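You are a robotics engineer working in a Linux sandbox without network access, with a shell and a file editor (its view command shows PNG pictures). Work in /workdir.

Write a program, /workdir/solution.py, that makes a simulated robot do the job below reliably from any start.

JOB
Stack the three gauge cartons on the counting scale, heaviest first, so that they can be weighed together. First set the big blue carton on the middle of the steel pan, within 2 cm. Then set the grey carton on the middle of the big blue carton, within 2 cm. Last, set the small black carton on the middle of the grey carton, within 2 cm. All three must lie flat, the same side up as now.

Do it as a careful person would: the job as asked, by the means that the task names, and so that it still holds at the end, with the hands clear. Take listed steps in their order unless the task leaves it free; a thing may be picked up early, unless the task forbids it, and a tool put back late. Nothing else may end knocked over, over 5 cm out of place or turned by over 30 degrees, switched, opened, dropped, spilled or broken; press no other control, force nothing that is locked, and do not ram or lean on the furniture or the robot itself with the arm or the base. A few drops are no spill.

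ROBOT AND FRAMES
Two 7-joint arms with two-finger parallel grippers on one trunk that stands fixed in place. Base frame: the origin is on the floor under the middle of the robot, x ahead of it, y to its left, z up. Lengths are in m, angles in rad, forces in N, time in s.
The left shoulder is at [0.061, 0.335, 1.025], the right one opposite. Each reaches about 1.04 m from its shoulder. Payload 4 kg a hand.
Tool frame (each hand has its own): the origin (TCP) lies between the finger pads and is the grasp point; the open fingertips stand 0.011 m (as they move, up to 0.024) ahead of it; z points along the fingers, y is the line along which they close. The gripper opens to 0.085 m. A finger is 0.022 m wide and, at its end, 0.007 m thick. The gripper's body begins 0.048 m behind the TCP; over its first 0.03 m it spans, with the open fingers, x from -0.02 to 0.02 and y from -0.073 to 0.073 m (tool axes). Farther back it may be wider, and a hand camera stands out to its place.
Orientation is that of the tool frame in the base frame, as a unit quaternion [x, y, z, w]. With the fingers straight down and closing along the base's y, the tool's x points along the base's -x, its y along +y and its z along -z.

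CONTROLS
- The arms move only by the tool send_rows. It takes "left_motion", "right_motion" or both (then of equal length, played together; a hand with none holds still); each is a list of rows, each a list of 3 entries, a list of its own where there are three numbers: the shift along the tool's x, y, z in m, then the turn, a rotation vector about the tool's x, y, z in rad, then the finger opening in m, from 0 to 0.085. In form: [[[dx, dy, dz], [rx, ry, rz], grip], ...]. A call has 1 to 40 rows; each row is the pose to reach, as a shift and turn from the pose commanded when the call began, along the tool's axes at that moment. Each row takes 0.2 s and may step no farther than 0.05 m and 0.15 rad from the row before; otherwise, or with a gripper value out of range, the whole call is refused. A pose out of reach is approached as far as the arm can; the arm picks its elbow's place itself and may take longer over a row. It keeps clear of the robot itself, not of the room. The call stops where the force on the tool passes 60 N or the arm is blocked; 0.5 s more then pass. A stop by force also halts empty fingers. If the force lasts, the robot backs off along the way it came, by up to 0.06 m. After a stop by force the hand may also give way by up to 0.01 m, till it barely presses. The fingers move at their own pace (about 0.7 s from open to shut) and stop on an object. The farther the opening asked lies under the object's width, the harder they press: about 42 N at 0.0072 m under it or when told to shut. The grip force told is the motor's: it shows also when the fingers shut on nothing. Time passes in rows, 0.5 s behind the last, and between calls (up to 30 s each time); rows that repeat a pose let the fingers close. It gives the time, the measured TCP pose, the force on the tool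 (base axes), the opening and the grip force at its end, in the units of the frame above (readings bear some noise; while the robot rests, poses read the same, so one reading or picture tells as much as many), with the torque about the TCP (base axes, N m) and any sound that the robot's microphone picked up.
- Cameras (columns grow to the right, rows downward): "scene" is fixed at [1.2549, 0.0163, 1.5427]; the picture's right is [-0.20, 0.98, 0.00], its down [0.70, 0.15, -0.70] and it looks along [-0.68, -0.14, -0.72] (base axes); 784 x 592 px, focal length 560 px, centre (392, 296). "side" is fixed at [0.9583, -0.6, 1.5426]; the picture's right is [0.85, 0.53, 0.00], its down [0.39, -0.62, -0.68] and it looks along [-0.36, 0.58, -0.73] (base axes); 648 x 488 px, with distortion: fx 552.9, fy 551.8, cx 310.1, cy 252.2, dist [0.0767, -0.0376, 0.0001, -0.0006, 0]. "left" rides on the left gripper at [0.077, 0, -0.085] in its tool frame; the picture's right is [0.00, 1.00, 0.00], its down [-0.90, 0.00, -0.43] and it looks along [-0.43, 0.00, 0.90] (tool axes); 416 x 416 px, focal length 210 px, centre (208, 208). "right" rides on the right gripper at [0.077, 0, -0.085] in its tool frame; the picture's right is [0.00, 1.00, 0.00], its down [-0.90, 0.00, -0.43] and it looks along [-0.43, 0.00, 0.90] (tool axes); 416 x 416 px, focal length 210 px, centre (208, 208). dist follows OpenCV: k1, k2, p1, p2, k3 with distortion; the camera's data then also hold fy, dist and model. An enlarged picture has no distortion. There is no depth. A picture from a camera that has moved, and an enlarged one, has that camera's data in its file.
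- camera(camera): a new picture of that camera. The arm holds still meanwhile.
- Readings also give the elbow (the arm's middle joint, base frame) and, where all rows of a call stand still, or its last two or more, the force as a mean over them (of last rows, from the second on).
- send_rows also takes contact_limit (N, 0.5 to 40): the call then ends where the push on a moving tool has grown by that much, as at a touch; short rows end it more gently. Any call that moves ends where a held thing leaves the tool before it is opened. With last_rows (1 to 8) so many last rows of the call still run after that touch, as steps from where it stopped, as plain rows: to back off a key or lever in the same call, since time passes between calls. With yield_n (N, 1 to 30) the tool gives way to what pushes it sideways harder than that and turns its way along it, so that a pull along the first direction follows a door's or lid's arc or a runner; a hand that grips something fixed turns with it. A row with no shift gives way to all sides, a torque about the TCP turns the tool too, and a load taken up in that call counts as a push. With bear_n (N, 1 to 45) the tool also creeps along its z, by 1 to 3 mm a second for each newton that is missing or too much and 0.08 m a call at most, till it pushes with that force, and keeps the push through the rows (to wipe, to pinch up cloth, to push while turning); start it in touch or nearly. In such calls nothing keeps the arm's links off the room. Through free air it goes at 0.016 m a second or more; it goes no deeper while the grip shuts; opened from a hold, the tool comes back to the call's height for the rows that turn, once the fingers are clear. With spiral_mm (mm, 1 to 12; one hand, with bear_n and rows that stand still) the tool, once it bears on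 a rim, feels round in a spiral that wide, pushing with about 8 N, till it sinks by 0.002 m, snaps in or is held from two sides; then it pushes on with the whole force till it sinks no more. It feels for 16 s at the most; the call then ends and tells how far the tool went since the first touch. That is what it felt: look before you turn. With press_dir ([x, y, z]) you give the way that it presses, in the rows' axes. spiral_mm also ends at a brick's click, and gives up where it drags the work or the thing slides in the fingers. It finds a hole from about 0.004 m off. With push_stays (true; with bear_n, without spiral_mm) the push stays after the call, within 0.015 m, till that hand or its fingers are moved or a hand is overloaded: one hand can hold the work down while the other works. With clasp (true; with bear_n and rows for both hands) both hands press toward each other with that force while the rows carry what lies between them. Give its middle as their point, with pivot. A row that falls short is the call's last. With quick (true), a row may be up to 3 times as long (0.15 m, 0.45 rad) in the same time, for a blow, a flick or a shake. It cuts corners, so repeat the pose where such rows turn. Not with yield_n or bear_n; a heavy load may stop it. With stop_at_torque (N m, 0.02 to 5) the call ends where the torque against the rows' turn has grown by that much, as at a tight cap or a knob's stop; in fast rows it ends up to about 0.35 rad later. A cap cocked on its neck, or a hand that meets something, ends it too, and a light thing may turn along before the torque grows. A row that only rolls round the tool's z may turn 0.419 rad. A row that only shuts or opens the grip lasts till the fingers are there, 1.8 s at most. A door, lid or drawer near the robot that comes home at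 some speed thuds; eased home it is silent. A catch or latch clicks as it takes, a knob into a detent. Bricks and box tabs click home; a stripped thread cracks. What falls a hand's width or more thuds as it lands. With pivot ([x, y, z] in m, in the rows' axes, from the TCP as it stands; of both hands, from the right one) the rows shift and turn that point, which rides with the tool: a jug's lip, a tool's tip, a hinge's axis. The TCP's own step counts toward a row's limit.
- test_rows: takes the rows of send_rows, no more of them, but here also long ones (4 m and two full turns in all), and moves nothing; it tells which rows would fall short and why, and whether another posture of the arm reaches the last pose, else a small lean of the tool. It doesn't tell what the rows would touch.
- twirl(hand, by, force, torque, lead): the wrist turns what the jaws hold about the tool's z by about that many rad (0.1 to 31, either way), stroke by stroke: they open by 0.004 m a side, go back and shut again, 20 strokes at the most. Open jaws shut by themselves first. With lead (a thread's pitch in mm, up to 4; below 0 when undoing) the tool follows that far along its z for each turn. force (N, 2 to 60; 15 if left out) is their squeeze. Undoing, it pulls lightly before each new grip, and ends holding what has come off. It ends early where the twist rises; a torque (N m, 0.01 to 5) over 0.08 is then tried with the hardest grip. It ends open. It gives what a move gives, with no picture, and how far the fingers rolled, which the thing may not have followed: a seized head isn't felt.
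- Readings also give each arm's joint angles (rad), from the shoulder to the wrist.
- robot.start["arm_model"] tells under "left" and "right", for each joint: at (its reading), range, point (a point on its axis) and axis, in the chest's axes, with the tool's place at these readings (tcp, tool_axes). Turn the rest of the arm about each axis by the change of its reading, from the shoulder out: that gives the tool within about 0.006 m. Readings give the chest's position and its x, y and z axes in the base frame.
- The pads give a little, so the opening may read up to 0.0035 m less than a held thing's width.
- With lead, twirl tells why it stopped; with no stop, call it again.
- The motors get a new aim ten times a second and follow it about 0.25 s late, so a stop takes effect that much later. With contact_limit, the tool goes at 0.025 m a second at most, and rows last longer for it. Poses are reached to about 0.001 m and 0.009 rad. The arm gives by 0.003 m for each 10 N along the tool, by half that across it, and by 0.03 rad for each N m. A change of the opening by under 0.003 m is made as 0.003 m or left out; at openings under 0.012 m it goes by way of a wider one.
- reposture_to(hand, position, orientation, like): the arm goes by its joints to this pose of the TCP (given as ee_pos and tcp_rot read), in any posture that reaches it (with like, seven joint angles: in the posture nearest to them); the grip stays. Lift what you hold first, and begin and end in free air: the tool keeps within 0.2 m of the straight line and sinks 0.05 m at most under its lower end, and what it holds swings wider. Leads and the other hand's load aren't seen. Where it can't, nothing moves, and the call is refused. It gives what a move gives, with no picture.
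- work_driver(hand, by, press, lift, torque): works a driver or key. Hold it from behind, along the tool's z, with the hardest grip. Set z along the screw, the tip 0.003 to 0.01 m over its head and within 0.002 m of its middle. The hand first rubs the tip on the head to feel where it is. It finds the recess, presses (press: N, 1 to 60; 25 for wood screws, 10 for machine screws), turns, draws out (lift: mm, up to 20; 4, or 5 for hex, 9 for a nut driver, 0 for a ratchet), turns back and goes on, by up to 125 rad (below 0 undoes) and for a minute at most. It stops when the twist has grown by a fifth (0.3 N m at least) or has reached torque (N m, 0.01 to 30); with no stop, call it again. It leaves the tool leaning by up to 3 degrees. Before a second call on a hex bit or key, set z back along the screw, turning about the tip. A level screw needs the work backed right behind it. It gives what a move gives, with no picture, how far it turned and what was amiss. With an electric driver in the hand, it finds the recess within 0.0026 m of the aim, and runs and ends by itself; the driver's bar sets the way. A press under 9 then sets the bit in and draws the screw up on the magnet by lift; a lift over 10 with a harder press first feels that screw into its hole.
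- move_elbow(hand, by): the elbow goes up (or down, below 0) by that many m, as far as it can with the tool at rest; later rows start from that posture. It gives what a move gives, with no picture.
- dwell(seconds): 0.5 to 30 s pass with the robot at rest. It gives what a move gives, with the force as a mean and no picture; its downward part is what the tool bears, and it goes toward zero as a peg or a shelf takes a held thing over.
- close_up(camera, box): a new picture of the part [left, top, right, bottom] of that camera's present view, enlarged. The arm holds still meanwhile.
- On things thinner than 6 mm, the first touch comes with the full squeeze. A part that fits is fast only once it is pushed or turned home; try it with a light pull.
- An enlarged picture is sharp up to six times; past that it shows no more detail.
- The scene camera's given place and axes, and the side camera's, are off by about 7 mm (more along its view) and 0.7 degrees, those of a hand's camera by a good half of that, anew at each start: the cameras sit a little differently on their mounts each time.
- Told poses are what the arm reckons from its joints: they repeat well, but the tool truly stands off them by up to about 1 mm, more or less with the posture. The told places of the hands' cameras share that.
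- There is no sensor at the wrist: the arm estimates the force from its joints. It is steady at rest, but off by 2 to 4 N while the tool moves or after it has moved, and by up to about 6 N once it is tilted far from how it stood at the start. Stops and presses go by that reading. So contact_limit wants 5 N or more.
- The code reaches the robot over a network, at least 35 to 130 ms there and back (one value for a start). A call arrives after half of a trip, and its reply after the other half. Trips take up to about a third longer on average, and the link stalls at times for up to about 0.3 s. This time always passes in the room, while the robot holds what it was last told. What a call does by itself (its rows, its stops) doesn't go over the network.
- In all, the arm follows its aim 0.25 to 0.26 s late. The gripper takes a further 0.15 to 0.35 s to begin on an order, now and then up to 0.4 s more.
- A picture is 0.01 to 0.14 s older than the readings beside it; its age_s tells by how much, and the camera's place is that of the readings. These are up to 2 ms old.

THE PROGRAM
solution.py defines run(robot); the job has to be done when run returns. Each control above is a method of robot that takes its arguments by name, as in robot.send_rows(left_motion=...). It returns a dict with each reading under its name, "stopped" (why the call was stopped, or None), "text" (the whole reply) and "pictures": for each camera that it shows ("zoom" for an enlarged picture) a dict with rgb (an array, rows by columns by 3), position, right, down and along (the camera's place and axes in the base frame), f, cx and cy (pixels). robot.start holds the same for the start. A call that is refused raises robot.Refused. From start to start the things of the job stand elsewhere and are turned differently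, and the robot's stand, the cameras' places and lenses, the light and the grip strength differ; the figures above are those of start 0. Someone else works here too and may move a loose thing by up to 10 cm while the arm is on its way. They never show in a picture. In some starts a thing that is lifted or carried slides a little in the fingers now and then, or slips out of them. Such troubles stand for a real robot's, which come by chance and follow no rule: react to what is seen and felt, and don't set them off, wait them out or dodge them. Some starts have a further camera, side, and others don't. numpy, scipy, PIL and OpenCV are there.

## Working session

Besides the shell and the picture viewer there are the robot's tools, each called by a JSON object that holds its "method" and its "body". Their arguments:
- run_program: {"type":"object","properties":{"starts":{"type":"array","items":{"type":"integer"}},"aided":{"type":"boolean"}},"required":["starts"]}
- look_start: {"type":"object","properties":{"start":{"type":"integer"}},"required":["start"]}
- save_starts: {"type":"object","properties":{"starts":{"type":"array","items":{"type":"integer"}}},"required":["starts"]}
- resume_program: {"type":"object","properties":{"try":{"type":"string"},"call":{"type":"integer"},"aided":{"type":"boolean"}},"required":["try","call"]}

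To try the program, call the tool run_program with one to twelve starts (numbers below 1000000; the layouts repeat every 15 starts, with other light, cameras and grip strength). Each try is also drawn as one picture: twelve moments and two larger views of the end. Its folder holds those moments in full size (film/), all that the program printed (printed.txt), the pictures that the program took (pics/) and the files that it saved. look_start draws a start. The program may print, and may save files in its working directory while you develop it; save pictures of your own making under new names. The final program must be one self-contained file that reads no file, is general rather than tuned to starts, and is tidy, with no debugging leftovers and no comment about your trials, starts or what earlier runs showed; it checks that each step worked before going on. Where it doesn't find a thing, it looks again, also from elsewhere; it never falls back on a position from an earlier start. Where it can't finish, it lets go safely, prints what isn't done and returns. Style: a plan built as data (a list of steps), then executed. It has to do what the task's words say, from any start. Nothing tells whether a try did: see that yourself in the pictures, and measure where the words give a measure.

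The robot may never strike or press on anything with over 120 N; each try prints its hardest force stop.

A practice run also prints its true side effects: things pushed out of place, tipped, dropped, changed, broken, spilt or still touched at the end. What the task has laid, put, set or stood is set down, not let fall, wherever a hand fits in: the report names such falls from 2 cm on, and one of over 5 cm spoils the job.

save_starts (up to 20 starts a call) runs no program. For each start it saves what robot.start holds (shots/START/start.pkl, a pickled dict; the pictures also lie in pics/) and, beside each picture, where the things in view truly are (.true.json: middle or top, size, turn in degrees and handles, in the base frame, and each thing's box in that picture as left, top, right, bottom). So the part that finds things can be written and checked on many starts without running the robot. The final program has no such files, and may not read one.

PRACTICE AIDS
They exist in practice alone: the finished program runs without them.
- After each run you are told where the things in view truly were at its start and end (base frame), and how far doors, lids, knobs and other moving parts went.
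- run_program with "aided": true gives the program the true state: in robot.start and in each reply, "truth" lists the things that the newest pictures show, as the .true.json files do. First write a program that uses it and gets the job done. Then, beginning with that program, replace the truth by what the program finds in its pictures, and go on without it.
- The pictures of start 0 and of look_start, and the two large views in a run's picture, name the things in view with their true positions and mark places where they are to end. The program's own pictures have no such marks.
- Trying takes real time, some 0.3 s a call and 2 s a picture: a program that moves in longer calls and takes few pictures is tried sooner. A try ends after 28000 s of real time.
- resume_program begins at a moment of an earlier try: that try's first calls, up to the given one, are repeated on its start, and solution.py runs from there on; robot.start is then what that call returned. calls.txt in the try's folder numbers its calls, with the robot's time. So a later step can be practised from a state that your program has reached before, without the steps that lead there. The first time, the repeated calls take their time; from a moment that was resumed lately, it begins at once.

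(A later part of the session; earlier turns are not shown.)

```bash
cd /workdir; ls -la . src runs; cat build.sh; cat src/a_head.py
```

```text
.:
total 11984
drwxr-xr-x  7 agent agent     4096 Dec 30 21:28 .
drwxr-xr-x 22 root  root      4096 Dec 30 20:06 ..
-rw-r--r--  1 agent agent       46 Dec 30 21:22 build.sh
-rw-r--r--  1 agent agent 11430094 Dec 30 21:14 cal3.pkl
-rw-r--r--  1 agent agent     1640 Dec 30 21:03 dev.py
drwxr-xr-x  2 agent agent     4096 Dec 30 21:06 pics
drwxr-xr-x  8 agent agent     4096 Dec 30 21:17 runs
drwxr-xr-x 22 agent agent     4096 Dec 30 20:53 shots
-rw-r--r--  1 agent agent    22080 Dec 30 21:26 sol.py
-rw-r--r--  1 agent agent     4299 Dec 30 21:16 solution.py
drwxr-xr-x  2 agent agent     4096 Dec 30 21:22 src
drwxr-xr-x  3 agent agent     4096 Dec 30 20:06 start0
-rw-r--r--  1 agent agent      443 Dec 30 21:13 t1.py
-rw-r--r--  1 agent agent     1577 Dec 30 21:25 t10.py
-rw-r--r--  1 agent agent     1081 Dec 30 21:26 t11.py
-rw-r--r--  1 agent agent     1873 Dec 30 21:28 t12.py
-rw-r--r--  1 agent agent     2490 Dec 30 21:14 t2.py
-rw-r--r--  1 agent agent     1043 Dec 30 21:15 t3.py
-rw-r--r--  1 agent agent      317 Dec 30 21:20 t4.py
-rw-r--r--  1 agent agent     1002 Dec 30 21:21 t5.py
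-rw-r--r--  1 agent agent     1356 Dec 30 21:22 t6.py
-rw-r--r--  1 agent agent      772 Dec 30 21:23 t7.py
-rw-r--r--  1 agent agent     1249 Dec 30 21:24 t8.py
-rw-r--r--  1 agent agent      570 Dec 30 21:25 t9.py
-rw-r--r--  1 agent agent   715998 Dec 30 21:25 tex.pkl
-rw-r--r--  1 agent agent      514 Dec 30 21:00 truth.py

runs:
total 32
drwxr-xr-x 8 agent agent 4096 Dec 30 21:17 .
drwxr-xr-x 7 agent agent 4096 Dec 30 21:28 ..
drwxr-xr-x 4 agent agent 4096 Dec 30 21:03 002_start2
drwxr-xr-x 4 agent agent 4096 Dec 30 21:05 003_start2
drwxr-xr-x 4 agent agent 4096 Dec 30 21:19 004_start0
drwxr-xr-x 4 agent agent 4096 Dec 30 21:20 004_start2
drwxr-xr-x 4 agent agent 4096 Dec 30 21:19 004_start6
drwxr-xr-x 4 agent agent 4096 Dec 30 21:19 004_start8

src:
total 32
drwxr-xr-x 2 agent agent  4096 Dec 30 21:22 .
drwxr-xr-x 7 agent agent  4096 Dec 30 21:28 ..
-rw-r--r-- 1 agent agent 10042 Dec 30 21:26 a_head.py
-rw-r--r-- 1 agent agent 12038 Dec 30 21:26 b_vision.py
cat /workdir/src/[a-y]_*.py > /workdir/sol.py
"""Stack the three gauge cartons on the counting scale, heaviest first.

The job is the list PLAN at the end of this file. Scale and cartons are found by matching
their known shapes to the pictures, every grasp is chosen with a model of the hand and the
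arm, and every step is checked with the hand camera before the next one begins.

Poses are 4 x 4 matrices. The origin of a thing is the middle of its top face (for the scale,
of its pan), with x across it, y along it and z up. A box is (x0, x1, y0, y1, z0, z1).
"""
import itertools
from dataclasses import dataclass
from functools import lru_cache

import cv2
import numpy as np
from scipy import fft, ndimage
from scipy.optimize import least_squares
from scipy.spatial.transform import Rotation


# ------------------------------------------------------------------------------ geometry

def frame(position=(0, 0, 0), turn=(0, 0, 0)):
    pose = np.eye(4)
    pose[:3, :3] = Rotation.from_rotvec(turn).as_matrix()
    pose[:3, 3] = position
    return pose


def level(position, yaw):
    return frame(position, (0, 0, yaw))


def shifted(pose, by):
    moved = pose.copy()
    moved[:3, 3] += by
    return moved


def raised(pose, by):
    return shifted(pose, (0, 0, by))


def inverse(pose):
    return np.linalg.inv(pose)


def apply(pose, points):
    return np.asarray(points) @ pose[:3, :3].T + pose[:3, 3]


def yaw_of(pose):
    return np.arctan2(pose[1, 0], pose[0, 0])


def lean_of(pose):
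    return np.arccos(np.clip(pose[2, 2], -1, 1))


def wrap(angle):
    return (angle + np.pi) % (2 * np.pi) - np.pi


def step_between(start, end):
    """Shift and rotation vector that lead from one pose to another, in the first one's axes."""
    step = inverse(start) @ end
    return step[:3, 3], Rotation.from_matrix(step[:3, :3]).as_rotvec()


def apart(one, other):
    """Horizontal distance between two poses."""
    return float(np.linalg.norm(one[:2, 3] - other[:2, 3]))


def line(start, end, shift_step, turn_step):
    """Poses along the straight way from start (left out) to end."""
    shift, turn = step_between(start, end)
    count = int(np.ceil(max(np.linalg.norm(shift) / shift_step,
                            np.linalg.norm(turn) / turn_step, 1)))
    return [start @ frame(shift * i / count, turn * i / count) for i in range(1, count + 1)]


def tool_pose(position, heading, tilt):
    """The tool leaning from straight down toward the heading, with its camera on top."""
    ahead, up = np.array([np.cos(heading), np.sin(heading), 0]), np.array([0, 0, 1])
    x = np.cos(tilt) * ahead + np.sin(tilt) * up
    z = np.sin(tilt) * ahead - np.cos(tilt) * up
    pose = frame(position)
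    pose[:3, :3] = np.column_stack([x, np.cross(z, x), z])
    return pose


def box_distance(points, boxes):
    """Signed distance of each point from the nearest of some boxes."""
    nearest = np.full(points.shape[:-1], np.inf)
    for box in np.asarray(boxes):
        beyond = np.maximum(box[0::2] - points, points - box[1::2])
        outside = np.sqrt((np.maximum(beyond, 0) ** 2).sum(-1))
        nearest = np.minimum(nearest, outside + np.minimum(beyond.max(-1), 0))
    return nearest


def box_blocks(eye, points, boxes, margin):
    """Which points lie behind one of the boxes, each grown by the margin."""
    with np.errstate(divide="ignore", invalid="ignore"):
        scale = 1 / (points - eye)
        blocked = np.zeros(points.shape[:-1], bool)
        for box in np.asarray(boxes):
            low, high = (box[0::2] - margin - eye) * scale, (box[1::2] + margin - eye) * scale
            enter, leave = np.minimum(low, high).max(-1), np.maximum(low, high).min(-1)
            blocked |= (enter < leave) & (enter > 0) & (enter < 1)
    return blocked


def box_skin(boxes, spacing):
    """Points spread over the faces of some boxes."""
    skin = []
    for box in np.asarray(boxes):
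        low, high = box[0::2], box[1::2]
        axes = [np.linspace(a, b, int(np.ceil((b - a) / spacing)) + 1) for a, b in zip(low, high)]
        points = np.stack(np.meshgrid(*axes), -1).reshape(-1, 3)
        skin.append(points[(np.isclose(points, low) | np.isclose(points, high)).any(1)])
    return np.concatenate(skin)


# -------------------------------------------------------------------------------- shapes

@dataclass(frozen=True)
class Shape:
    """What is known of a thing before it is seen."""
    boxes: tuple            # the room that it takes up
    edges: tuple = ()       # (from, to, +1 / -1 / 0: brighter / darker / either on the left)
    patches: tuple = ()     # (x0, x1, y0, y1, colour) painted in turn on its top

    @property
    def width(self):
        return self.boxes[0][1] - self.boxes[0][0]

    @property
    def length(self):
        return self.boxes[0][3] - self.boxes[0][2]

    @property
    def height(self):
        return -min(box[4] for box in self.boxes)


def outline(x0, x1, y0, y1, z=0.0, inside=0):
    corners = [(x0, y0, z), (x1, y0, z), (x1, y1, z), (x0, y1, z)]
    return tuple((a, b, inside) for a, b in zip(corners, corners[1:] + corners[:1]))


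def carton_shape(size, face, colours, flap=0.0, stains=()):
    """A carton with a title, a rule and a headed label printed on its top face."""
    width, length, height = size
    x, y = face[0] / 2, face[1] / 2
    card, title, rule, label, heading = (
        (x0 * x, x1 * x, y0 * y, y1 * y) for x0, x1, y0, y1 in
        [(-0.93, 0.93, -0.96, 0.96), (-0.73, 0.73, 0.48, 0.69), (-0.82, 0.82, 0.28, 0.33),
         (-0.70, 0.70, -0.89, -0.16), (-0.60, 0.60, -0.39, -0.25)])
    patches = [(*at, colour) for at, colour in zip((card, title, rule, label, heading), colours)]
    patches[4:4] = [(x0 * x, x1 * x, y0 * y, y1 * y, colour) for x0, x1, y0, y1, colour in stains]
    edges = outline(-x, x, -y, y) + outline(*rule, inside=1)[::2]
    if not stains:
        edges += outline(*label, inside=1)
    boxes = [(-width / 2, width / 2, -length / 2, length / 2, -height, 0)]
    if flap:
        boxes.append((-x, x, -length / 2 - flap, -length / 2, -0.012, 0))
    return Shape(tuple(boxes), edges, tuple(patches))


BENCH_COLOUR = (115, 121, 114)
CARTONS = {
    "blue": carton_shape(
        (0.070, 0.118, 0.045), (0.068, 0.1145),
        [(70, 145, 182), (106, 164, 190), (190, 225, 240), (195, 208, 198), (165, 178, 172)],
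        flap=0.010),
    "grey": carton_shape(
        (0.050, 0.120, 0.034), (0.0476, 0.115),
        [(186, 181, 186), (215, 220, 228), (220, 235, 240), (165, 175, 170), (122, 130, 128)],
        stains=[(-0.05, 0.75, -0.8, 0.1, (130, 132, 132)), (-1, -0.6, -0.05, 0.4, (150, 148, 150))]),
    "black": carton_shape(
        (0.049, 0.090, 0.018), (0.045, 0.0865),
        [(90, 97, 103), (113, 126, 130), (150, 170, 175), (165, 176, 172), (135, 145, 143)]),
}
DISPLAY = outline(-0.121, 0.061, -0.181, -0.140, -0.013, inside=-1)
SCALE = Shape(
    boxes=((-0.128, 0.128, -0.118, 0.118, -0.013, 0),                   # pan
           (-0.135, 0.135, -0.200, 0.130, -0.088, -0.013),              # housing
           (-0.163, 0.163, -0.184, -0.156, -0.088, -0.085),             # brackets
           (-0.163, 0.163, 0.087, 0.113, -0.088, -0.085),
           (-0.101, -0.079, -0.213, -0.200, -0.052, -0.030),            # two buttons
           (-0.031, -0.009, -0.213, -0.200, -0.052, -0.030),
           (0.067, 0.093, -0.226, -0.200, -0.056, -0.030)),             # power switch
    edges=DISPLAY + outline(-0.128, 0.128, -0.118, 0.118))
OPEN = 0.085


def finger_advance(opening):
    """How far the fingers have swung forward, against the wide open hand."""
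    return np.sqrt(0.0575 ** 2 - (0.037 - (OPEN - opening) / 2) ** 2) - 0.044


@lru_cache(maxsize=None)
def hand_shape(opening):
    """Gripper and wrist in the tool frame; the edges are those of the pads."""
    y, z = opening / 2, finger_advance(opening)

    def link(half_width, start, end, pieces):
        return [(-half_width, half_width, a - 0.0055, a + 0.0055, b - 0.0055, b + 0.0055)
                for a, b in np.linspace(start, end, pieces)]

    finger = [(-0.011, 0.011, y, y + 0.007, z - 0.0265, z + 0.011),
              (-0.0075, 0.0075, y + 0.007, y + 0.014, z - 0.033, z + 0.0045),
              (-0.0135, 0.0135, y + 0.007, y + 0.031, z - 0.046, z - 0.034)]
    finger += link(0.0135, (y + 0.0255, z - 0.048), (0.032 + 0.030 * (opening / OPEN) ** 0.25,
                                                    2 * z - 0.088), 4)
    finger += link(0.0185, (y + 0.0075, z - 0.034), (0.0132, -0.0775), 6)
    body = [(-0.018, 0.018, -0.022, 0.022, -0.065, -0.048),             # palm
            (-0.020, 0.020, -0.042, 0.042, -0.103, -0.065),
            (-0.038, 0.038, -0.038, 0.038, -0.142, -0.103),
            (-0.056, -0.032, -0.025, 0.025, -0.121, -0.082),            # connector
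            (0.079, 0.097, -0.014, 0.014, -0.118, -0.086),              # camera
            (0.030, 0.078, -0.046, 0.046, -0.170, -0.138),
            (-0.044, 0.044, -0.044, 0.044, -0.350, -0.142)]             # wrist
    mirrored = [(x0, x1, -y1, -y0, z0, z1) for x0, x1, y0, y1, z0, z1 in finger]
    inner, outer, back = y + 0.0012, y + 0.0066, z - 0.0265
    pad = [((0.011, inner, back), (0.011, inner, z + 0.008), -1),
           ((0.011, outer, back), (0.011, outer, z - 0.006), 1),
           ((0.011, inner, back), (0.011, outer, back), 1),
           ((0.008, y, z + 0.011), (-0.008, y, z + 0.011), 0),
           ((-0.011, y, z + 0.008), (-0.011, y, z - 0.016), 0)]
    pad += [((a[0], -a[1], a[2]), (b[0], -b[1], b[2]), -side) for a, b, side in pad]
    return Shape(tuple(finger + mirrored + body), tuple(pad))


@dataclass
class Thing:
    name: str
    shape: Shape
    pose: np.ndarray

    def at(self, pose):
        return Thing(self.name, self.shape, pose)

    def distance(self, points):
        return box_distance(apply(inverse(self.pose), points), self.shape.boxes)

    def hides(self, eye, points, margin=0.0):
        local = inverse(self.pose)
        return box_blocks(apply(local, eye), apply(local, points), self.shape.boxes, margin)
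```

```bash
cd /workdir; cat src/b_vision.py
```

```text
# -------------------------------------------------------------------------------- vision

def tones(rgb):
    """Brightness and two hues; exposure and colour cast only add a constant to each."""
    red, green, blue = np.moveaxis(np.log(np.asarray(rgb, np.float32) + 20), -1, 0)
    return np.stack([(red + green + blue) / 3, 2.5 * (red + blue - 2 * green),
                     1.2 * (blue - red)], -1)


def sample(image, pixels):
    grid = (pixels.reshape(-1, pixels.shape[-2], 2) - 0.5).astype(np.float32)
    values = cv2.remap(image, grid, None, cv2.INTER_LINEAR, borderMode=cv2.BORDER_REPLICATE)
    return values.reshape(pixels.shape[:-1] + image.shape[2:])


class Camera:
    """The error of a camera's mount (shift and turn), which the program works out."""

    def __init__(self, shift, turn):
        self.error = np.zeros(6)
        self.doubt = np.repeat([shift, turn], 3)


class View:
    """One picture. For a hand camera, hand is the gripper as it stood."""

    def __init__(self, camera, picture, hand=None):
        self.camera, self.picture, self.hand = camera, picture, hand
        self.tones = tones(picture["rgb"])
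        self.told = frame(picture["position"])
        self.told[:3, :3] = np.column_stack([picture[axis] for axis in ("right", "down", "along")])

    @property
    def pose(self):
        return self.told @ frame(self.camera.error[:3], self.camera.error[3:])

    def project(self, points):
        local = apply(inverse(self.pose), points)
        x, y = np.moveaxis(local[..., :2] / np.maximum(local[..., 2:], 0.01), -1, 0)
        picture = self.picture
        if picture.get("dist") is not None:
            k1, k2, p1, p2, k3 = picture["dist"]
            r = np.minimum(x * x + y * y, 1.0)
            gain = 1 + r * (k1 + r * (k2 + r * k3))
            x, y = (x * gain + 2 * p1 * x * y + p2 * (r + 2 * x * x),
                    y * gain + 2 * p2 * x * y + p1 * (r + 2 * y * y))
        return np.stack([picture["f"] * x + picture["cx"],
                         picture.get("fy", picture["f"]) * y + picture["cy"]], -1)

    def pixels_per_metre(self, points):
        return self.picture["f"] / np.maximum(apply(inverse(self.pose), points)[..., 2], 0.01)

    def shows(self, points, others=()):
        """Which points lie in the picture, not behind the hand or one of the other things."""
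        pixels = self.project(points)
        shown = ((pixels > 3) & (pixels < np.array(self.tones.shape[1::-1]) - 3)).all(-1)
        eye = self.pose[:3, 3]
        toward = eye - points
        nearer = points + 0.004 * toward / np.linalg.norm(toward, axis=-1, keepdims=True)
        for thing in list(others) + ([self.hand] if self.hand else []):
            shown[shown] = ~thing.hides(eye, nearer[shown], 0.001)
        return shown

    def rectified(self, plane, cells, cell, others=()):
        """The picture laid on a square of a plane: its tones, and where they are valid."""
        points = plane_points(plane, cells, cell)
        blur = max(0.4 * cell * self.pixels_per_metre(plane[:3, 3]), 0.5)
        image = cv2.GaussianBlur(self.tones, (0, 0), min(blur, 4))
        return sample(image, self.project(points)), self.shows(points, others)


def plane_points(plane, cells, cell):
    along = np.arange(-cells, cells + 1) * cell
    x, y = np.meshgrid(along, along)
    return apply(plane, np.stack([x, y, 0 * x], -1))


@lru_cache(maxsize=2048)
def template(shape, cell, yaw):
    """The top of a shape, turned by yaw: its tones against the bench's, and their weights."""
    x0, x1, y0, y1, card = shape.patches[0]
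    fine, cells = 3, int(np.ceil(np.hypot(x1, y1) / cell))
    points = plane_points(level((0, 0, 0), -yaw), cells * fine + 1, cell / fine)
    x, y = points[..., 0], points[..., 1]
    weight = ((abs(x) < x1) & (abs(y) < y1)).astype(np.float32)
    colour = np.full(points.shape, card, np.float32)
    for x0, x1, y0, y1, paint in shape.patches:
        colour[(x > x0) & (x < x1) & (y > y0) & (y < y1)] = paint
    image = cv2.GaussianBlur(tones(colour) - tones(BENCH_COLOUR), (0, 0), 0.5 * fine)
    return image[1::fine, 1::fine], cv2.blur(weight, (fine, fine))[1::fine, 1::fine]


def match(view, shape, plane, span, cell, yaws, others=(), bench=None):
    """Likeness (up to 1) of a shape's top to a picture, for every yaw and place on a plane.

    Pattern and contrast always count; given the bench's tones, the overall colour does too.
    """
    reach = len(template(shape, cell, 0.0)[1]) // 2
    cells = int(round(span / cell))
    image, valid = view.rectified(plane, cells + reach, cell, others)
    image -= image.mean((0, 1)) if bench is None else bench
    size = (fft.next_fast_len(len(image), True),) * 2

    def spectra(values, weight):
        layers = [*np.moveaxis(values, -1, 0), (values ** 2).sum(-1), np.ones_like(weight)]
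        return fft.rfft2(np.array(layers, np.float32) * weight, size)

    seen = spectra(image, valid.astype(np.float32))
    scores = []
    for yaw in yaws:
        values, weight = template(shape, cell, float(yaw))
        model = spectra(values, weight).conj()
        products = [seen * model[4], seen[4] * model[:4], (seen[:3] * model[:3]).sum(0)[None]]
        sums = fft.irfft2(np.concatenate(products), size)[:, :2 * cells + 1, :2 * cells + 1]
        count = np.maximum(sums[4], 1)
        mean = sums / count
        spread_seen = np.maximum(mean[3] - (mean[:3] ** 2).sum(0), 1e-4)
        spread_model = np.maximum(mean[8] - (mean[5:8] ** 2).sum(0), 0.002)
        likeness = (mean[9] - (mean[:3] * mean[5:8]).sum(0)) / np.sqrt(spread_seen * spread_model)
        likeness *= np.exp(-(np.log(spread_seen / spread_model) / 3.5) ** 2)
        if bench is not None:
            likeness *= np.exp(-((mean[:3] - mean[5:8]) ** 2).sum(0) / 0.5 ** 2)
        scores.append(likeness * np.clip((count / weight.sum() - 0.15) / 0.4, 0, 1))
    return np.array(scores)


def match_edges(view, shape, plane, span, cell, yaws):
    """Like match, by the shape's edges alone: for things whose look changes with the light."""
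    pieces = edge_pieces(shape.edges)[0]
    points = pieces.reshape(-1, 3)
    along = np.repeat(pieces[:, -1] - pieces[:, 0], 5, axis=0)
    normal = np.exp(2j * np.arctan2(along[:, 0], -along[:, 1]))
    cells, reach = int(round(span / cell)), int(np.linalg.norm(points, axis=1).max() / cell) + 1
    size = (fft.next_fast_len(2 * (cells + reach) + 1),) * 2
    fields = {}
    for z in set(points[:, 2]):
        image, valid = view.rectified(raised(plane, z), cells + reach, cell)
        rise_y, rise_x = np.gradient(image[..., 0])
        rise = (rise_x + 1j * rise_y) ** 2
        field = ndimage.gaussian_filter(valid * rise / (abs(rise) + 0.03 ** 2), 0.5)
        fields[z] = fft.fft2(field.astype(np.complex64), size)
    scores = []
    for yaw in yaws:
        column, row, _ = np.round(apply(level((0, 0, 0), yaw), points) / cell + reach).astype(int).T
        total = 0
        for z, field in fields.items():
            model, here = np.zeros(size, np.complex64), points[:, 2] == z
            np.add.at(model, (row[here], column[here]), normal[here] * np.exp(2j * yaw))
            total = total + field * fft.fft2(model).conj()
        scores.append(fft.ifft2(total).real[:2 * cells + 1, :2 * cells + 1] / len(points))
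    return np.array(scores)


def peaks(scores, plane, cell, yaws, count, spacing):
    """The best (likeness, pose) pairs of a score table, at least spacing apart."""
    best, turn = scores.max(0), scores.argmax(0)
    cells = len(best) // 2
    rows, columns = np.nonzero(best == ndimage.maximum_filter(best, 2 * int(spacing / cell) + 1))
    order = np.argsort(-best[rows, columns])[:count]
    return [(float(best[r, c]),
             plane @ level(((c - cells) * cell, (r - cells) * cell, 0), yaws[turn[r, c]]))
            for r, c in zip(rows[order], columns[order])]


@lru_cache(maxsize=None)
def edge_pieces(edges):
    """Edges cut into short pieces: five points along each, and its brighter side."""
    points, sides = [], []
    for start, end, side in edges:
        count = int(np.ceil(np.linalg.norm(np.subtract(end, start)) / 0.016))
        along = (np.arange(5 * count) + 0.5) / (5 * count)
        points.append((start + along[:, None] * np.subtract(end, start)).reshape(count, 5, 3))
        sides += [side] * count
    return np.concatenate(points), np.array(sides)


class Marks:
    """Where a picture shows the edges of a thing, sought within a radius of its present pose."""

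    def __init__(self, view, thing, radius, others=(), edges=None):
        self.view, self.thing = view, thing
        local, sides = edge_pieces(edges or thing.shape.edges)
        points = apply(thing.pose, local)
        if thing is not view.hand:
            shown = view.shows(points, others).all(1)
            local, sides, points = local[shown], sides[shown], points[shown]
        self.points = local[:, 2]
        if not len(local):
            return
        pixels = view.project(points)
        along = pixels[:, -1] - pixels[:, 0]
        along /= np.linalg.norm(along, axis=1, keepdims=True) + 1e-9
        self.normals = np.column_stack([along[:, 1], -along[:, 0]])
        scale = view.pixels_per_metre(points[:, 2])
        reach = np.maximum(radius * scale, 1.5)[:, None]
        steps = int(2 * reach.max()) + 4
        offsets = np.arange(-steps, steps + 1) / 2
        across = pixels[:, :, None] + offsets[:, None] * self.normals[:, None, None]
        profile = np.median(sample(view.tones, across), axis=1)
        slope = ndimage.gaussian_filter1d(profile, 1.5, axis=1, order=1) * 2
        contrast = np.sqrt((slope ** 2 * (1, 0.25, 0.25)).sum(-1))
        contrast *= (sides[:, None] * slope[..., 0] >= 0)
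        crest = (contrast >= np.roll(contrast, 1, 1)) & (contrast > np.roll(contrast, -1, 1))
        worth = np.sqrt(contrast) * np.exp(-(offsets / reach) ** 2) * crest * (abs(offsets) <= reach)
        rows, best = np.arange(len(local)), np.clip(worth.argmax(1), 1, len(offsets) - 2)
        before, top, after = (contrast[rows, best + k] for k in (-1, 0, 1))
        fine = np.clip((before - after) / np.minimum(2 * (before + after - 2 * top), -1e-9), -1, 1)
        self.places = (pixels[:, 2] * self.normals).sum(1) + offsets[best] + fine / 2
        self.tolerance = np.hypot(0.4, max(0.0006, radius / 6) * scale)
        self.weight = np.clip((top - 0.01) / 0.04, 0, 1) * (worth.max(1) > 0)

    def misfit(self):
        pixels = self.view.project(apply(self.thing.pose, self.points))
        return ((pixels * self.normals).sum(1) - self.places) / self.tolerance


def fit(thing, doubt, views, radii, others=(), cameras=(), edges=None):
    """Move a thing, and correct the given cameras, till its edges lie on those in the pictures.

    doubt is how far each of the pose's six values may be off. Returns the share of the edges
    in view that were found.
    """
    start, doubt = thing.pose, np.asarray(doubt, float)
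    values = np.concatenate([np.zeros(6)] + [camera.error / camera.doubt for camera in cameras])

    def residuals(trial, marks):
        step = trial[:6] * doubt
        thing.pose = start @ frame(step[:3], step[3:])
        for camera, error in zip(cameras, trial[6:].reshape(-1, 6)):
            camera.error = error * camera.doubt
        misfits = [m.weight * np.arcsinh(m.misfit() / 0.8) for m in marks]
        return np.concatenate([0.6 * np.sign(m) * np.minimum(abs(m), 1.5 + 0.1 * abs(m))
                               for m in misfits] + [trial])

    own = []
    for radius in radii:
        own = [m for m in (Marks(v, thing, radius, others, edges) for v in views) if len(m.points)]
        pads = [Marks(v, v.hand, min(radius, 0.004) / 2) for v in views
                if v.hand and v.camera in cameras]
        values = least_squares(residuals, values, args=(own + pads,), max_nfev=12).x
        residuals(values, [])
    found = [(abs(m.misfit()) < 2) & (m.weight > 0.3) for m in own]
    return float(np.concatenate(found).mean()) if found else 0.0
```

```bash
cd /workdir; cat solution.py; echo ------; cat t2.py; echo ------; cat t6.py; echo -----; cat t8.py; echo -----; cat t11.py; echo -----; cat t12.py; echo ----; cat dev.py truth.py
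```

```text
import numpy as np, pickle
from scipy.spatial.transform import Rotation as Rot
def toolR(head,tilt):
    d=np.array([np.cos(head),np.sin(head),0]); up=np.array([0,0,1.])
    z=np.sin(tilt)*d-np.cos(tilt)*up; x=np.cos(tilt)*d+np.sin(tilt)*up
    return np.column_stack([x,np.cross(z,x),z])
def run(robot):
    log=[]
    try: go_on(robot,log)
    finally: pickle.dump(log,open('log.pkl','wb'))
def go_on(robot,log):
    st={'r':robot.start}; T={}; H='right'
    def upd(r):
        for t in r.get('truth',[]):
            if t['name']=='gauge carton':
                h=min(t['size']); T['blue' if h>.04 else 'grey' if h>.026 else 'black']=t
            if t['name']=='counting scale pan': T['pan']=t
    upd(robot.start)
    def pose(h=H): return np.array(st['r'][h+'_ee_pos']),Rot.from_quat(st['r'][h+'_tcp_rot']).as_matrix()
    def rows(h,p,R,g,step=.03,turn=.1):
        p0,R0=pose(h); d=R0.T@(p-p0); rv=Rot.from_matrix(R0.T@R).as_rotvec()
        n=int(min(40,max(1,np.ceil(np.linalg.norm(d)/step),np.ceil(np.linalg.norm(rv)/turn))))
        return [[list(d*i/n),list(rv*i/n),g] for i in range(1,n+1)]
    def go(tag,p,R,g=.085,h=H,step=.03,**k):
        r=robot.send_rows(**{h+'_motion':rows(h,np.array(p),R,g,step)},**k); st['r']=r
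        q,Q=pose(h); print(tag,r['t'],'err',np.round(q-p,4),round(float(np.linalg.norm(Rot.from_matrix(Q.T@R).as_rotvec())),3),r['stopped'],'w',r[h+'_width'],r[h+'_grasp_force'],r[h+'_force'],[k for k in r if 'sound' in k or 'heard' in k])
        if r['stopped'] and 'down' not in tag: print(r['text'])
        return r
    def snap(tag,c=H):
        r=robot.camera(camera=c); upd(r); log.append(dict(tag=tag,camera=c,pic=r['pictures'][c],truth=r['truth'],reading={k:v for k,v in st['r'].items() if k not in('pictures','truth')}))
    go('park',[.3,.45,1.15],pose('left')[1],h='left')
    C=np.array(T['pan']['top']); z=C[2]; up=np.array([0,0,1.])
    ph=np.arctan2(C[1]+.335,C[0]-.06)
    for i,(n,w,h,depth,tilt,sq) in enumerate((('blue',.069,.044,.003,52,.003),('grey',.048,.033,.006,52,.003),('black',.046,.017,-.004,55,.003))):
        tilt=np.radians(tilt)
        for attempt in range(3):
            t=T[n]; head=np.radians(t['yaw']+90); D=np.array([np.cos(head),np.sin(head),0]); c=np.array(t['centre'])+(.004*D if n=='blue' else 0); c[2]=t['foot_top_z'][0]+h
            R=toolR(head,np.radians(38)); P=c+.1*up-.04*D
            if i==0 and attempt==0: st['r']=robot.reposture_to(hand=H,position=list(P+.1*up),orientation=list(Rot.from_matrix(R).as_quat()))
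            else: go('over',[P[0],P[1],1.05],R)
            go('look',P,R); snap('look '+n); snap('fixed','scene')
            if 'side' in robot.start['pictures']: snap('fixed','side')
            if np.linalg.norm(np.array(T[n]['centre'])-t['centre'])>.003: print('MOVED',t,T[n]); continue
            R=toolR(head,tilt); g=w+.012
            go('pre',c+.05*up,R,g); snap('pre '+n)
            if np.linalg.norm(np.array(T[n]['centre'])-t['centre'])>.003: print('MOVED pre',t,T[n]); continue
            r=go('down',c-depth*up,R,g,step=.005,contact_limit=8); snap('at '+n)
            if np.linalg.norm(np.array(T[n]['centre'])-t['centre'])>.003: print('MOVED at',t,T[n]); go('up',c+.08*up,R,g); continue
            g=w-sq; go('close',c-depth*up,R,g); snap('closed '+n)
            lift=z+h+.025
            r=go('lift',[c[0],c[1],lift],R,g,step=.02); snap('lifted '+n); print('   ',T[n])
            if r['stopped']: snap('fixed','scene'); go('open',*pose(),.085); continue
            R2=toolR(ph,tilt); D2=np.array([np.cos(ph),np.sin(ph),0])
            r=go('carry',np.array([C[0],C[1],lift])-.17*D2,R2,g); snap('before '+n); print('   ',T[n])
            if r['stopped']: snap('fixed','scene'); go('open',*pose(),.085); continue
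            r=go('carry',[C[0],C[1],lift],R2,g); snap('hover '+n); print('   ',T[n])
            if r['stopped']: snap('fixed','scene'); go('open',*pose(),.085); continue
            r=go('setdown',[C[0],C[1],z+h-depth-.008],R2,g,step=.0015,contact_limit=6); snap('set '+n); print('   ',T[n],r['stopped'])
            p,_=pose(); go('open',p,R2,w+.014); go('up',p+.06*up-.03*D2,R2,w+.014); go('up',p+.08*up-.08*D2,toolR(ph,np.radians(45)),.085); snap('placed '+n); snap('fixed','scene'); print('   ',T[n])
            z=T[n]['foot_top_z'][1]-.001; break
------
from dev import *
from scipy.optimize import least_squares
L=pickle.load(open('runs/003_start2/log.pkl','rb'))
names=[k for k in L if k[0] in 'cz' or k in ('s0','s1','s2','s3','s4','s5')]
V=[pic(L[k]) for k in names]
# SIFT bundle adjustment for the mount only
sift=cv2.SIFT_create(contrastThreshold=.02); F=[]
for p in V:
    g=cv2.cvtColor(p['rgb'],cv2.COLOR_RGB2GRAY); k,d=sift.detectAndCompute(g,None); F.append((np.array([a.pt for a in k])+.25,d))
def rays(p,uv,x):
    M=np.array([p['right'],p['down'],p['along']]); r=np.c_[(uv-[p['cx'],p['cy']])/p['f'],np.ones(len(uv))]
    r=Rot.from_rotvec(x[3:6]).apply(r)@M; return p['position']+x[:3]@M, r/np.linalg.norm(r,axis=1)[:,None]
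pairs=[]
for i in range(len(V)):
    for j in range(i):
        if np.linalg.norm(V[i]['position']-V[j]['position'])<.02: continue
        m=[a for a,b in cv2.BFMatcher().knnMatch(F[i][1],F[j][1],k=2) if a.distance<.65*b.distance]
        if not m: continue
        a=F[i][0][[q.queryIdx for q in m]]; b=F[j][0][[q.trainIdx for q in m]]
        pairs.append((i,j,a,b))
def tri(i,j,a,b,x):
    o1,r1=rays(V[i],a,x); o2,r2=rays(V[j],b,x); n=np.cross(r1,r2); s=np.linalg.norm(n,axis=1)+1e-9
    t1=np.einsum('ij,ij->i',np.cross(o2-o1,r2),n)/s**2
    return (n@(o2-o1))/s,o1+t1[:,None]*r1,s
P2=[]
for i,j,a,b in pairs:
    e,X,s=tri(i,j,a,b,np.zeros(6)); k=(abs(e)<.008)&(X[:,2]>.78)&(X[:,2]<.9)&(s>.1)
    if k.sum(): P2.append((i,j,a[k],b[k]))
f=lambda x:np.concatenate([tri(*q,x)[0]/.0004 for q in P2]+[x/[.004,.004,.004,.007,.007,.007]])
r=least_squares(f,np.zeros(6),loss='cauchy',x_scale=.001); x=r.x; print(len(r.fun),np.round(x,4),np.median(abs(r.fun)))
def corr(p):
    q=dict(p); M=np.array([p['right'],p['down'],p['along']]); q['position']=p['position']+x[:3]@M
    M=Rot.from_rotvec(x[3:]).as_matrix().T@M; q['right'],q['down'],q['along']=M; return q
C={k:corr(pic(r)) for k,r in L.items() if k in names or k.startswith('hand')}
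pickle.dump((C,x),open('cal3.pkl','wb'))
a=np.radians(-45); U=np.array([np.cos(a),np.sin(a),0]); W=np.array([-np.sin(a),np.cos(a),0])
ims=[]
for k,c in (('z0.045',[.448,-.098,.845]),('z0.034',[.532,-.156,.834]),('z0.018',[.73,-.24,.818])):
    ra,rb=(-.045,.045),(-.085,.075); ims.append(grid(plane(C[k],c,U,W,ra,rb,.0002),ra,rb,.0002,.01))
sheet(ims,3,'pics/a.png')
ims=[]
for k,z,ra,rb in (('s1',.888,(-.18,.18),(-.24,.16)),('s0',.875,(-.18,.18),(-.24,.16))):
    ims.append(grid(plane(C[k],[.778,.099,z],U,W,ra,rb,.0005),ra,rb,.0005,.02))
sheet(ims,2,'pics/b.png')
------
from sol import *
from truth import *
import time,sys
def views(d):
    out={}
    for c,p in d['pictures'].items():
        hand=None
        if c in('left','right'):
            T=frame(d[c+'_ee_pos']); T[:3,:3]=Rotation.from_quat(d[c+'_tcp_rot']).as_matrix(); hand=Thing(c,hand_shape(round(d[c+'_width'],4)),T)
        out[c]=View(Camera(.003,.005) if hand else Camera(.006,.009),p,hand)
    return out
def tpose(T,k):
    t=T[k]
    if k=='pan': return level(t['top'],np.radians(t['yaw']))
    return level([*t['centre'][:2],t['foot_top_z'][1]],np.radians(t['yaw']))@frame((0,.004 if k=='blue' else 0,0))
if __name__=='__main__':
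  for s in range(20):
    d=start(s); V=views(d); T=truth(s); out=f'{s:2d}'; t0=time.time()
    for c in ('scene','side'):
        yaws=np.radians(np.arange(0,360,6)); res=[]
        for z in (.78,.83,.88,.93,.98):
            plane=level((.7,0,z),0); res+=peaks(match(V[c],SCALE,plane,.75,.01,yaws,.025),plane,.01,yaws,2,.1)
        res.sort(key=lambda r:-r[0]); P=tpose(T,'pan')
        good=[r for r in res if apart(r[1],P)<.12 and abs(wrap(yaw_of(r[1])-yaw_of(P)))<.3]; bad=[r for r in res if not any(r is g for g in good)]
        out+=f' | {c} {good[0][0] if good else 0:.2f} z{good[0][1][2,3] if good else 0:.2f} d{apart(good[0][1],P) if good else 0:.3f} bad {bad[0][0]:.2f}'
    print(out,round(time.time()-t0,1))
-----
from t6 import *
def align(view,scale):
    yaws=np.radians([-2,0,2]); view.camera.error[:]=0
    (sc,P),=peaks(match_edges(view,SCALE,scale.pose,.04,.003,yaws),scale.pose,.003,yaws,1,.05)
    view.camera.error[:3]=view.told[:3,:3].T@(scale.pose[:3,3]-P[:3,3])
    return fit(scale.at(scale.pose),[1e-4]*6,[view],(.008,.005,.003,.003),cameras=[view.camera])
if __name__=='__main__':
  for s in range(20):
    d=start(s); V=views(d); T=truth(s); out=f'{s:2d}'; t0=time.time()
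    scale=Thing('scale',SCALE,tpose(T,'pan'))
    for c in ('scene','side'): out+=f' {align(V[c],scale):.2f}'
    yaws=np.radians(np.arange(0,360,10))
    for k,sh in CARTONS.items():
        P=tpose(T,k); plane=scale.pose@frame((0,-.15,sh.height-.088)); out+=f' | {k}'
        S={c:match(V[c],sh,plane,.5,.004,yaws,.008,[scale]) for c in ('scene','side')}
        for M in (S['scene'],S['side'],(S['scene']+S['side'])/2):
            res=peaks(M,plane,.004,yaws,6,.03)
            good=[r for r in res if apart(r[1],P)<.02]; bad=[r for r in res if apart(r[1],P)>=.02]
            out+=f' {good[0][0]:.2f}/{bad[0][0]:.2f}({apart(good[0][1],P)*1000:.0f}{"" if abs(wrap(yaw_of(good[0][1])-yaw_of(P)))<.2 else "Y"})' if good else ' MISS'
    print(out,round(time.time()-t0,1))
-----
from t8 import *
for s in range(20):
    d=start(s); V=views(d); T=truth(s); out=f'{s:2d}'; t0=time.time()
    scale=Thing('scale',SCALE,tpose(T,'pan')); B={}
    for c in ('scene','side'):
        align(V[c],scale)
        im,valid=V[c].rectified(scale.pose@frame((.05,-.15,-.088)),50,.005,[scale]); B[c]=np.median(im[valid],0)
    yaws=np.radians(np.arange(0,360,7.5))
    for k,sh in CARTONS.items():
        P=tpose(T,k); plane=scale.pose@frame((0,-.15,sh.height-.088),(0,0,.06)); out+=f' | {k}'
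        S={c:match(V[c],sh,plane,.5,.003,yaws,[scale],B[c]) for c in ('scene','side')}
        E={c:match_edges(V[c],sh,plane,.5,.003,yaws) for c in ('scene',)}
        for M in (S['scene'],S['side'],S['scene']*.7+E['scene']*.3):
            res=peaks(M,plane,.003,yaws,6,.03)
            good=[r for r in res if apart(r[1],P)<.02]; bad=[r for r in res if apart(r[1],P)>=.02]
            out+=f' {good[0][0]:.2f}/{bad[0][0]:.2f}({apart(good[0][1],P)*1000:.0f}{"" if abs(wrap(yaw_of(good[0][1])-yaw_of(P)))<.2 else "Y"})' if good else ' MISS'
    print(out,round(time.time()-t0,1))
-----
from t6 import *
import pickle
def tr(lst):
    T={}
    for t in lst:
        if t['name']=='gauge carton': h=min(t['size']); T['blue' if h>.04 else 'grey' if h>.026 else 'black']=t
        if t['name']=='counting scale pan': T['pan']=t
    return T
def hv(cam,e):
    r=e['reading']; T=frame(r['right_ee_pos']); T[:3,:3]=Rotation.from_quat(r['right_tcp_rot']).as_matrix()
    return View(cam,e['pic'],Thing('hand',hand_shape(round(r['right_width'],4)),T))
def err(P,Q):
    s,t=step_between(P,Q); return np.r_[s*1000,np.degrees(t)]
if __name__=='__main__':
  np.set_printoptions(precision=1,suppress=True,linewidth=200)
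  ALL={}
  for s in (0,2,6,8):
    L=[e for e in pickle.load(open(f'runs/004_start{s}/log.pkl','rb')) if e['camera']=='right']
    cam=Camera(.003,.005); P=tpose(truth(s),'pan'); scale=Thing('scale',SCALE,P@frame((.004,-.003,.003),(0,0,.01)))
    vs=[hv(cam,e) for e in L if e['tag'] in('look blue','look grey','pre grey')]+[hv(cam,e) for e in L if e['tag']=='placed blue']
    for v in vs[:1]:
        fit(v.hand.at(v.hand.pose),[1e-5]*6,[v],(.006,.003,.001),cameras=[cam])
    print('fingers',cam.error*1000)
    q=fit(scale,[.01,.01,.01,.001,.001,.03],vs,(.008,.004,.003,.003),cameras=[cam]); print(s,'scale',round(q,2),err(P,scale.pose),cam.error*1000)
    for e in L:
        tag,k=e['tag'].split(); T=tr(e['truth'])
        if k not in T or T[k]['tilt']>3 or (k=='black' and s!=6 and tag not in('look',)): continue
        v=hv(cam,e); P=tpose(T,k); sh=CARTONS[k]; plane=P@frame((.004,-.005,0),(0,0,.05)); yaws=np.radians(np.arange(-15,16,3))
        (sc,Q),=peaks(match(v,sh,plane,.02,.0015,yaws),plane,.0015,yaws,1,.02)
        t=Thing(k,sh,Q); q=fit(t,[.005,.005,.005,.1,.1,.1],[v],(.004,.003,.002))
        ALL.setdefault((k,tag),[]).append(np.r_[sc*10,q*10,err(P,t.pose)])
  for k,v in ALL.items(): print(k,len(v),np.mean(v,0),np.std(v,0))
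----
import numpy as np, cv2, json, pickle, glob
from PIL import Image
from scipy.spatial.transform import Rotation as Rot
def proj(p,X):
    M=np.array([p['right'],p['down'],p['along']]); c=(np.asarray(X)-p['position'])@M.T
    x=c[...,0]/c[...,2]; y=c[...,1]/c[...,2]
    if p.get('dist') is not None:
        k1,k2,p1,p2,k3=p['dist']; r=x*x+y*y; g=1+k1*r+k2*r*r+k3*r**3
        x,y=x*g+2*p1*x*y+p2*(r+2*x*x),y*g+p1*(r+2*y*y)+2*p2*x*y
    return np.stack([p['f']*x+p['cx'],p.get('fy',p['f'])*y+p['cy']],-1)
def plane(p,O,A,B,ra,rb,res):
    a=np.arange(ra[0],ra[1],res); b=np.arange(rb[1],rb[0],-res)
    X=np.asarray(O)+a[None,:,None]*np.asarray(A)+b[:,None,None]*np.asarray(B)
    uv=proj(p,X).astype(np.float32)-.5
    return cv2.remap(p['rgb'],uv[...,0],uv[...,1],cv2.INTER_LINEAR)
def grid(im,ra,rb,res,step,col=(255,0,0)):
    im=im.copy(); o=im.copy()
    for a in np.arange(np.ceil(ra[0]/step)*step,ra[1],step):
        x=int(round((a-ra[0])/res)); cv2.line(o,(x,0),(x,im.shape[0]),col,1); cv2.putText(im,f'{a*1000:.0f}',(x+2,10),0,.35,(255,255,0),1)
    for b in np.arange(np.ceil(rb[0]/step)*step,rb[1],step):
        y=int(round((rb[1]-b)/res)); cv2.line(o,(0,y),(im.shape[1],y),col,1); cv2.putText(im,f'{b*1000:.0f}',(0,y-2),0,.35,(255,255,0),1)
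    return cv2.addWeighted(im,.65,o,.35,0)
def sheet(ims,cols,path):
    h=max(i.shape[0] for i in ims); w=max(i.shape[1] for i in ims); rows=-(-len(ims)//cols)
    W=np.zeros((rows*h,cols*w,3),np.uint8)
    for k,i in enumerate(ims): W[k//cols*h:k//cols*h+i.shape[0],k%cols*w:k%cols*w+i.shape[1]]=i
    Image.fromarray(W).save(path)
def pic(r): return list(r['pictures'].values())[0]
import json,glob,pickle,numpy as np
def truth(s):
    out={}
    for f in sorted(glob.glob(f'/workdir/shots/{s}/pics/*.true.json')):
        for t in json.load(open(f))['things']:
            n=t['name']
            if n=='gauge carton':
                h=t['size'][2]
                n='blue' if h>0.04 else 'grey' if h>0.026 else 'black'
            elif n=='counting scale pan': n='pan'
            out.setdefault(n,t)
    return out
def start(s): return pickle.load(open(f'/workdir/shots/{s}/start.pkl','rb'))
```

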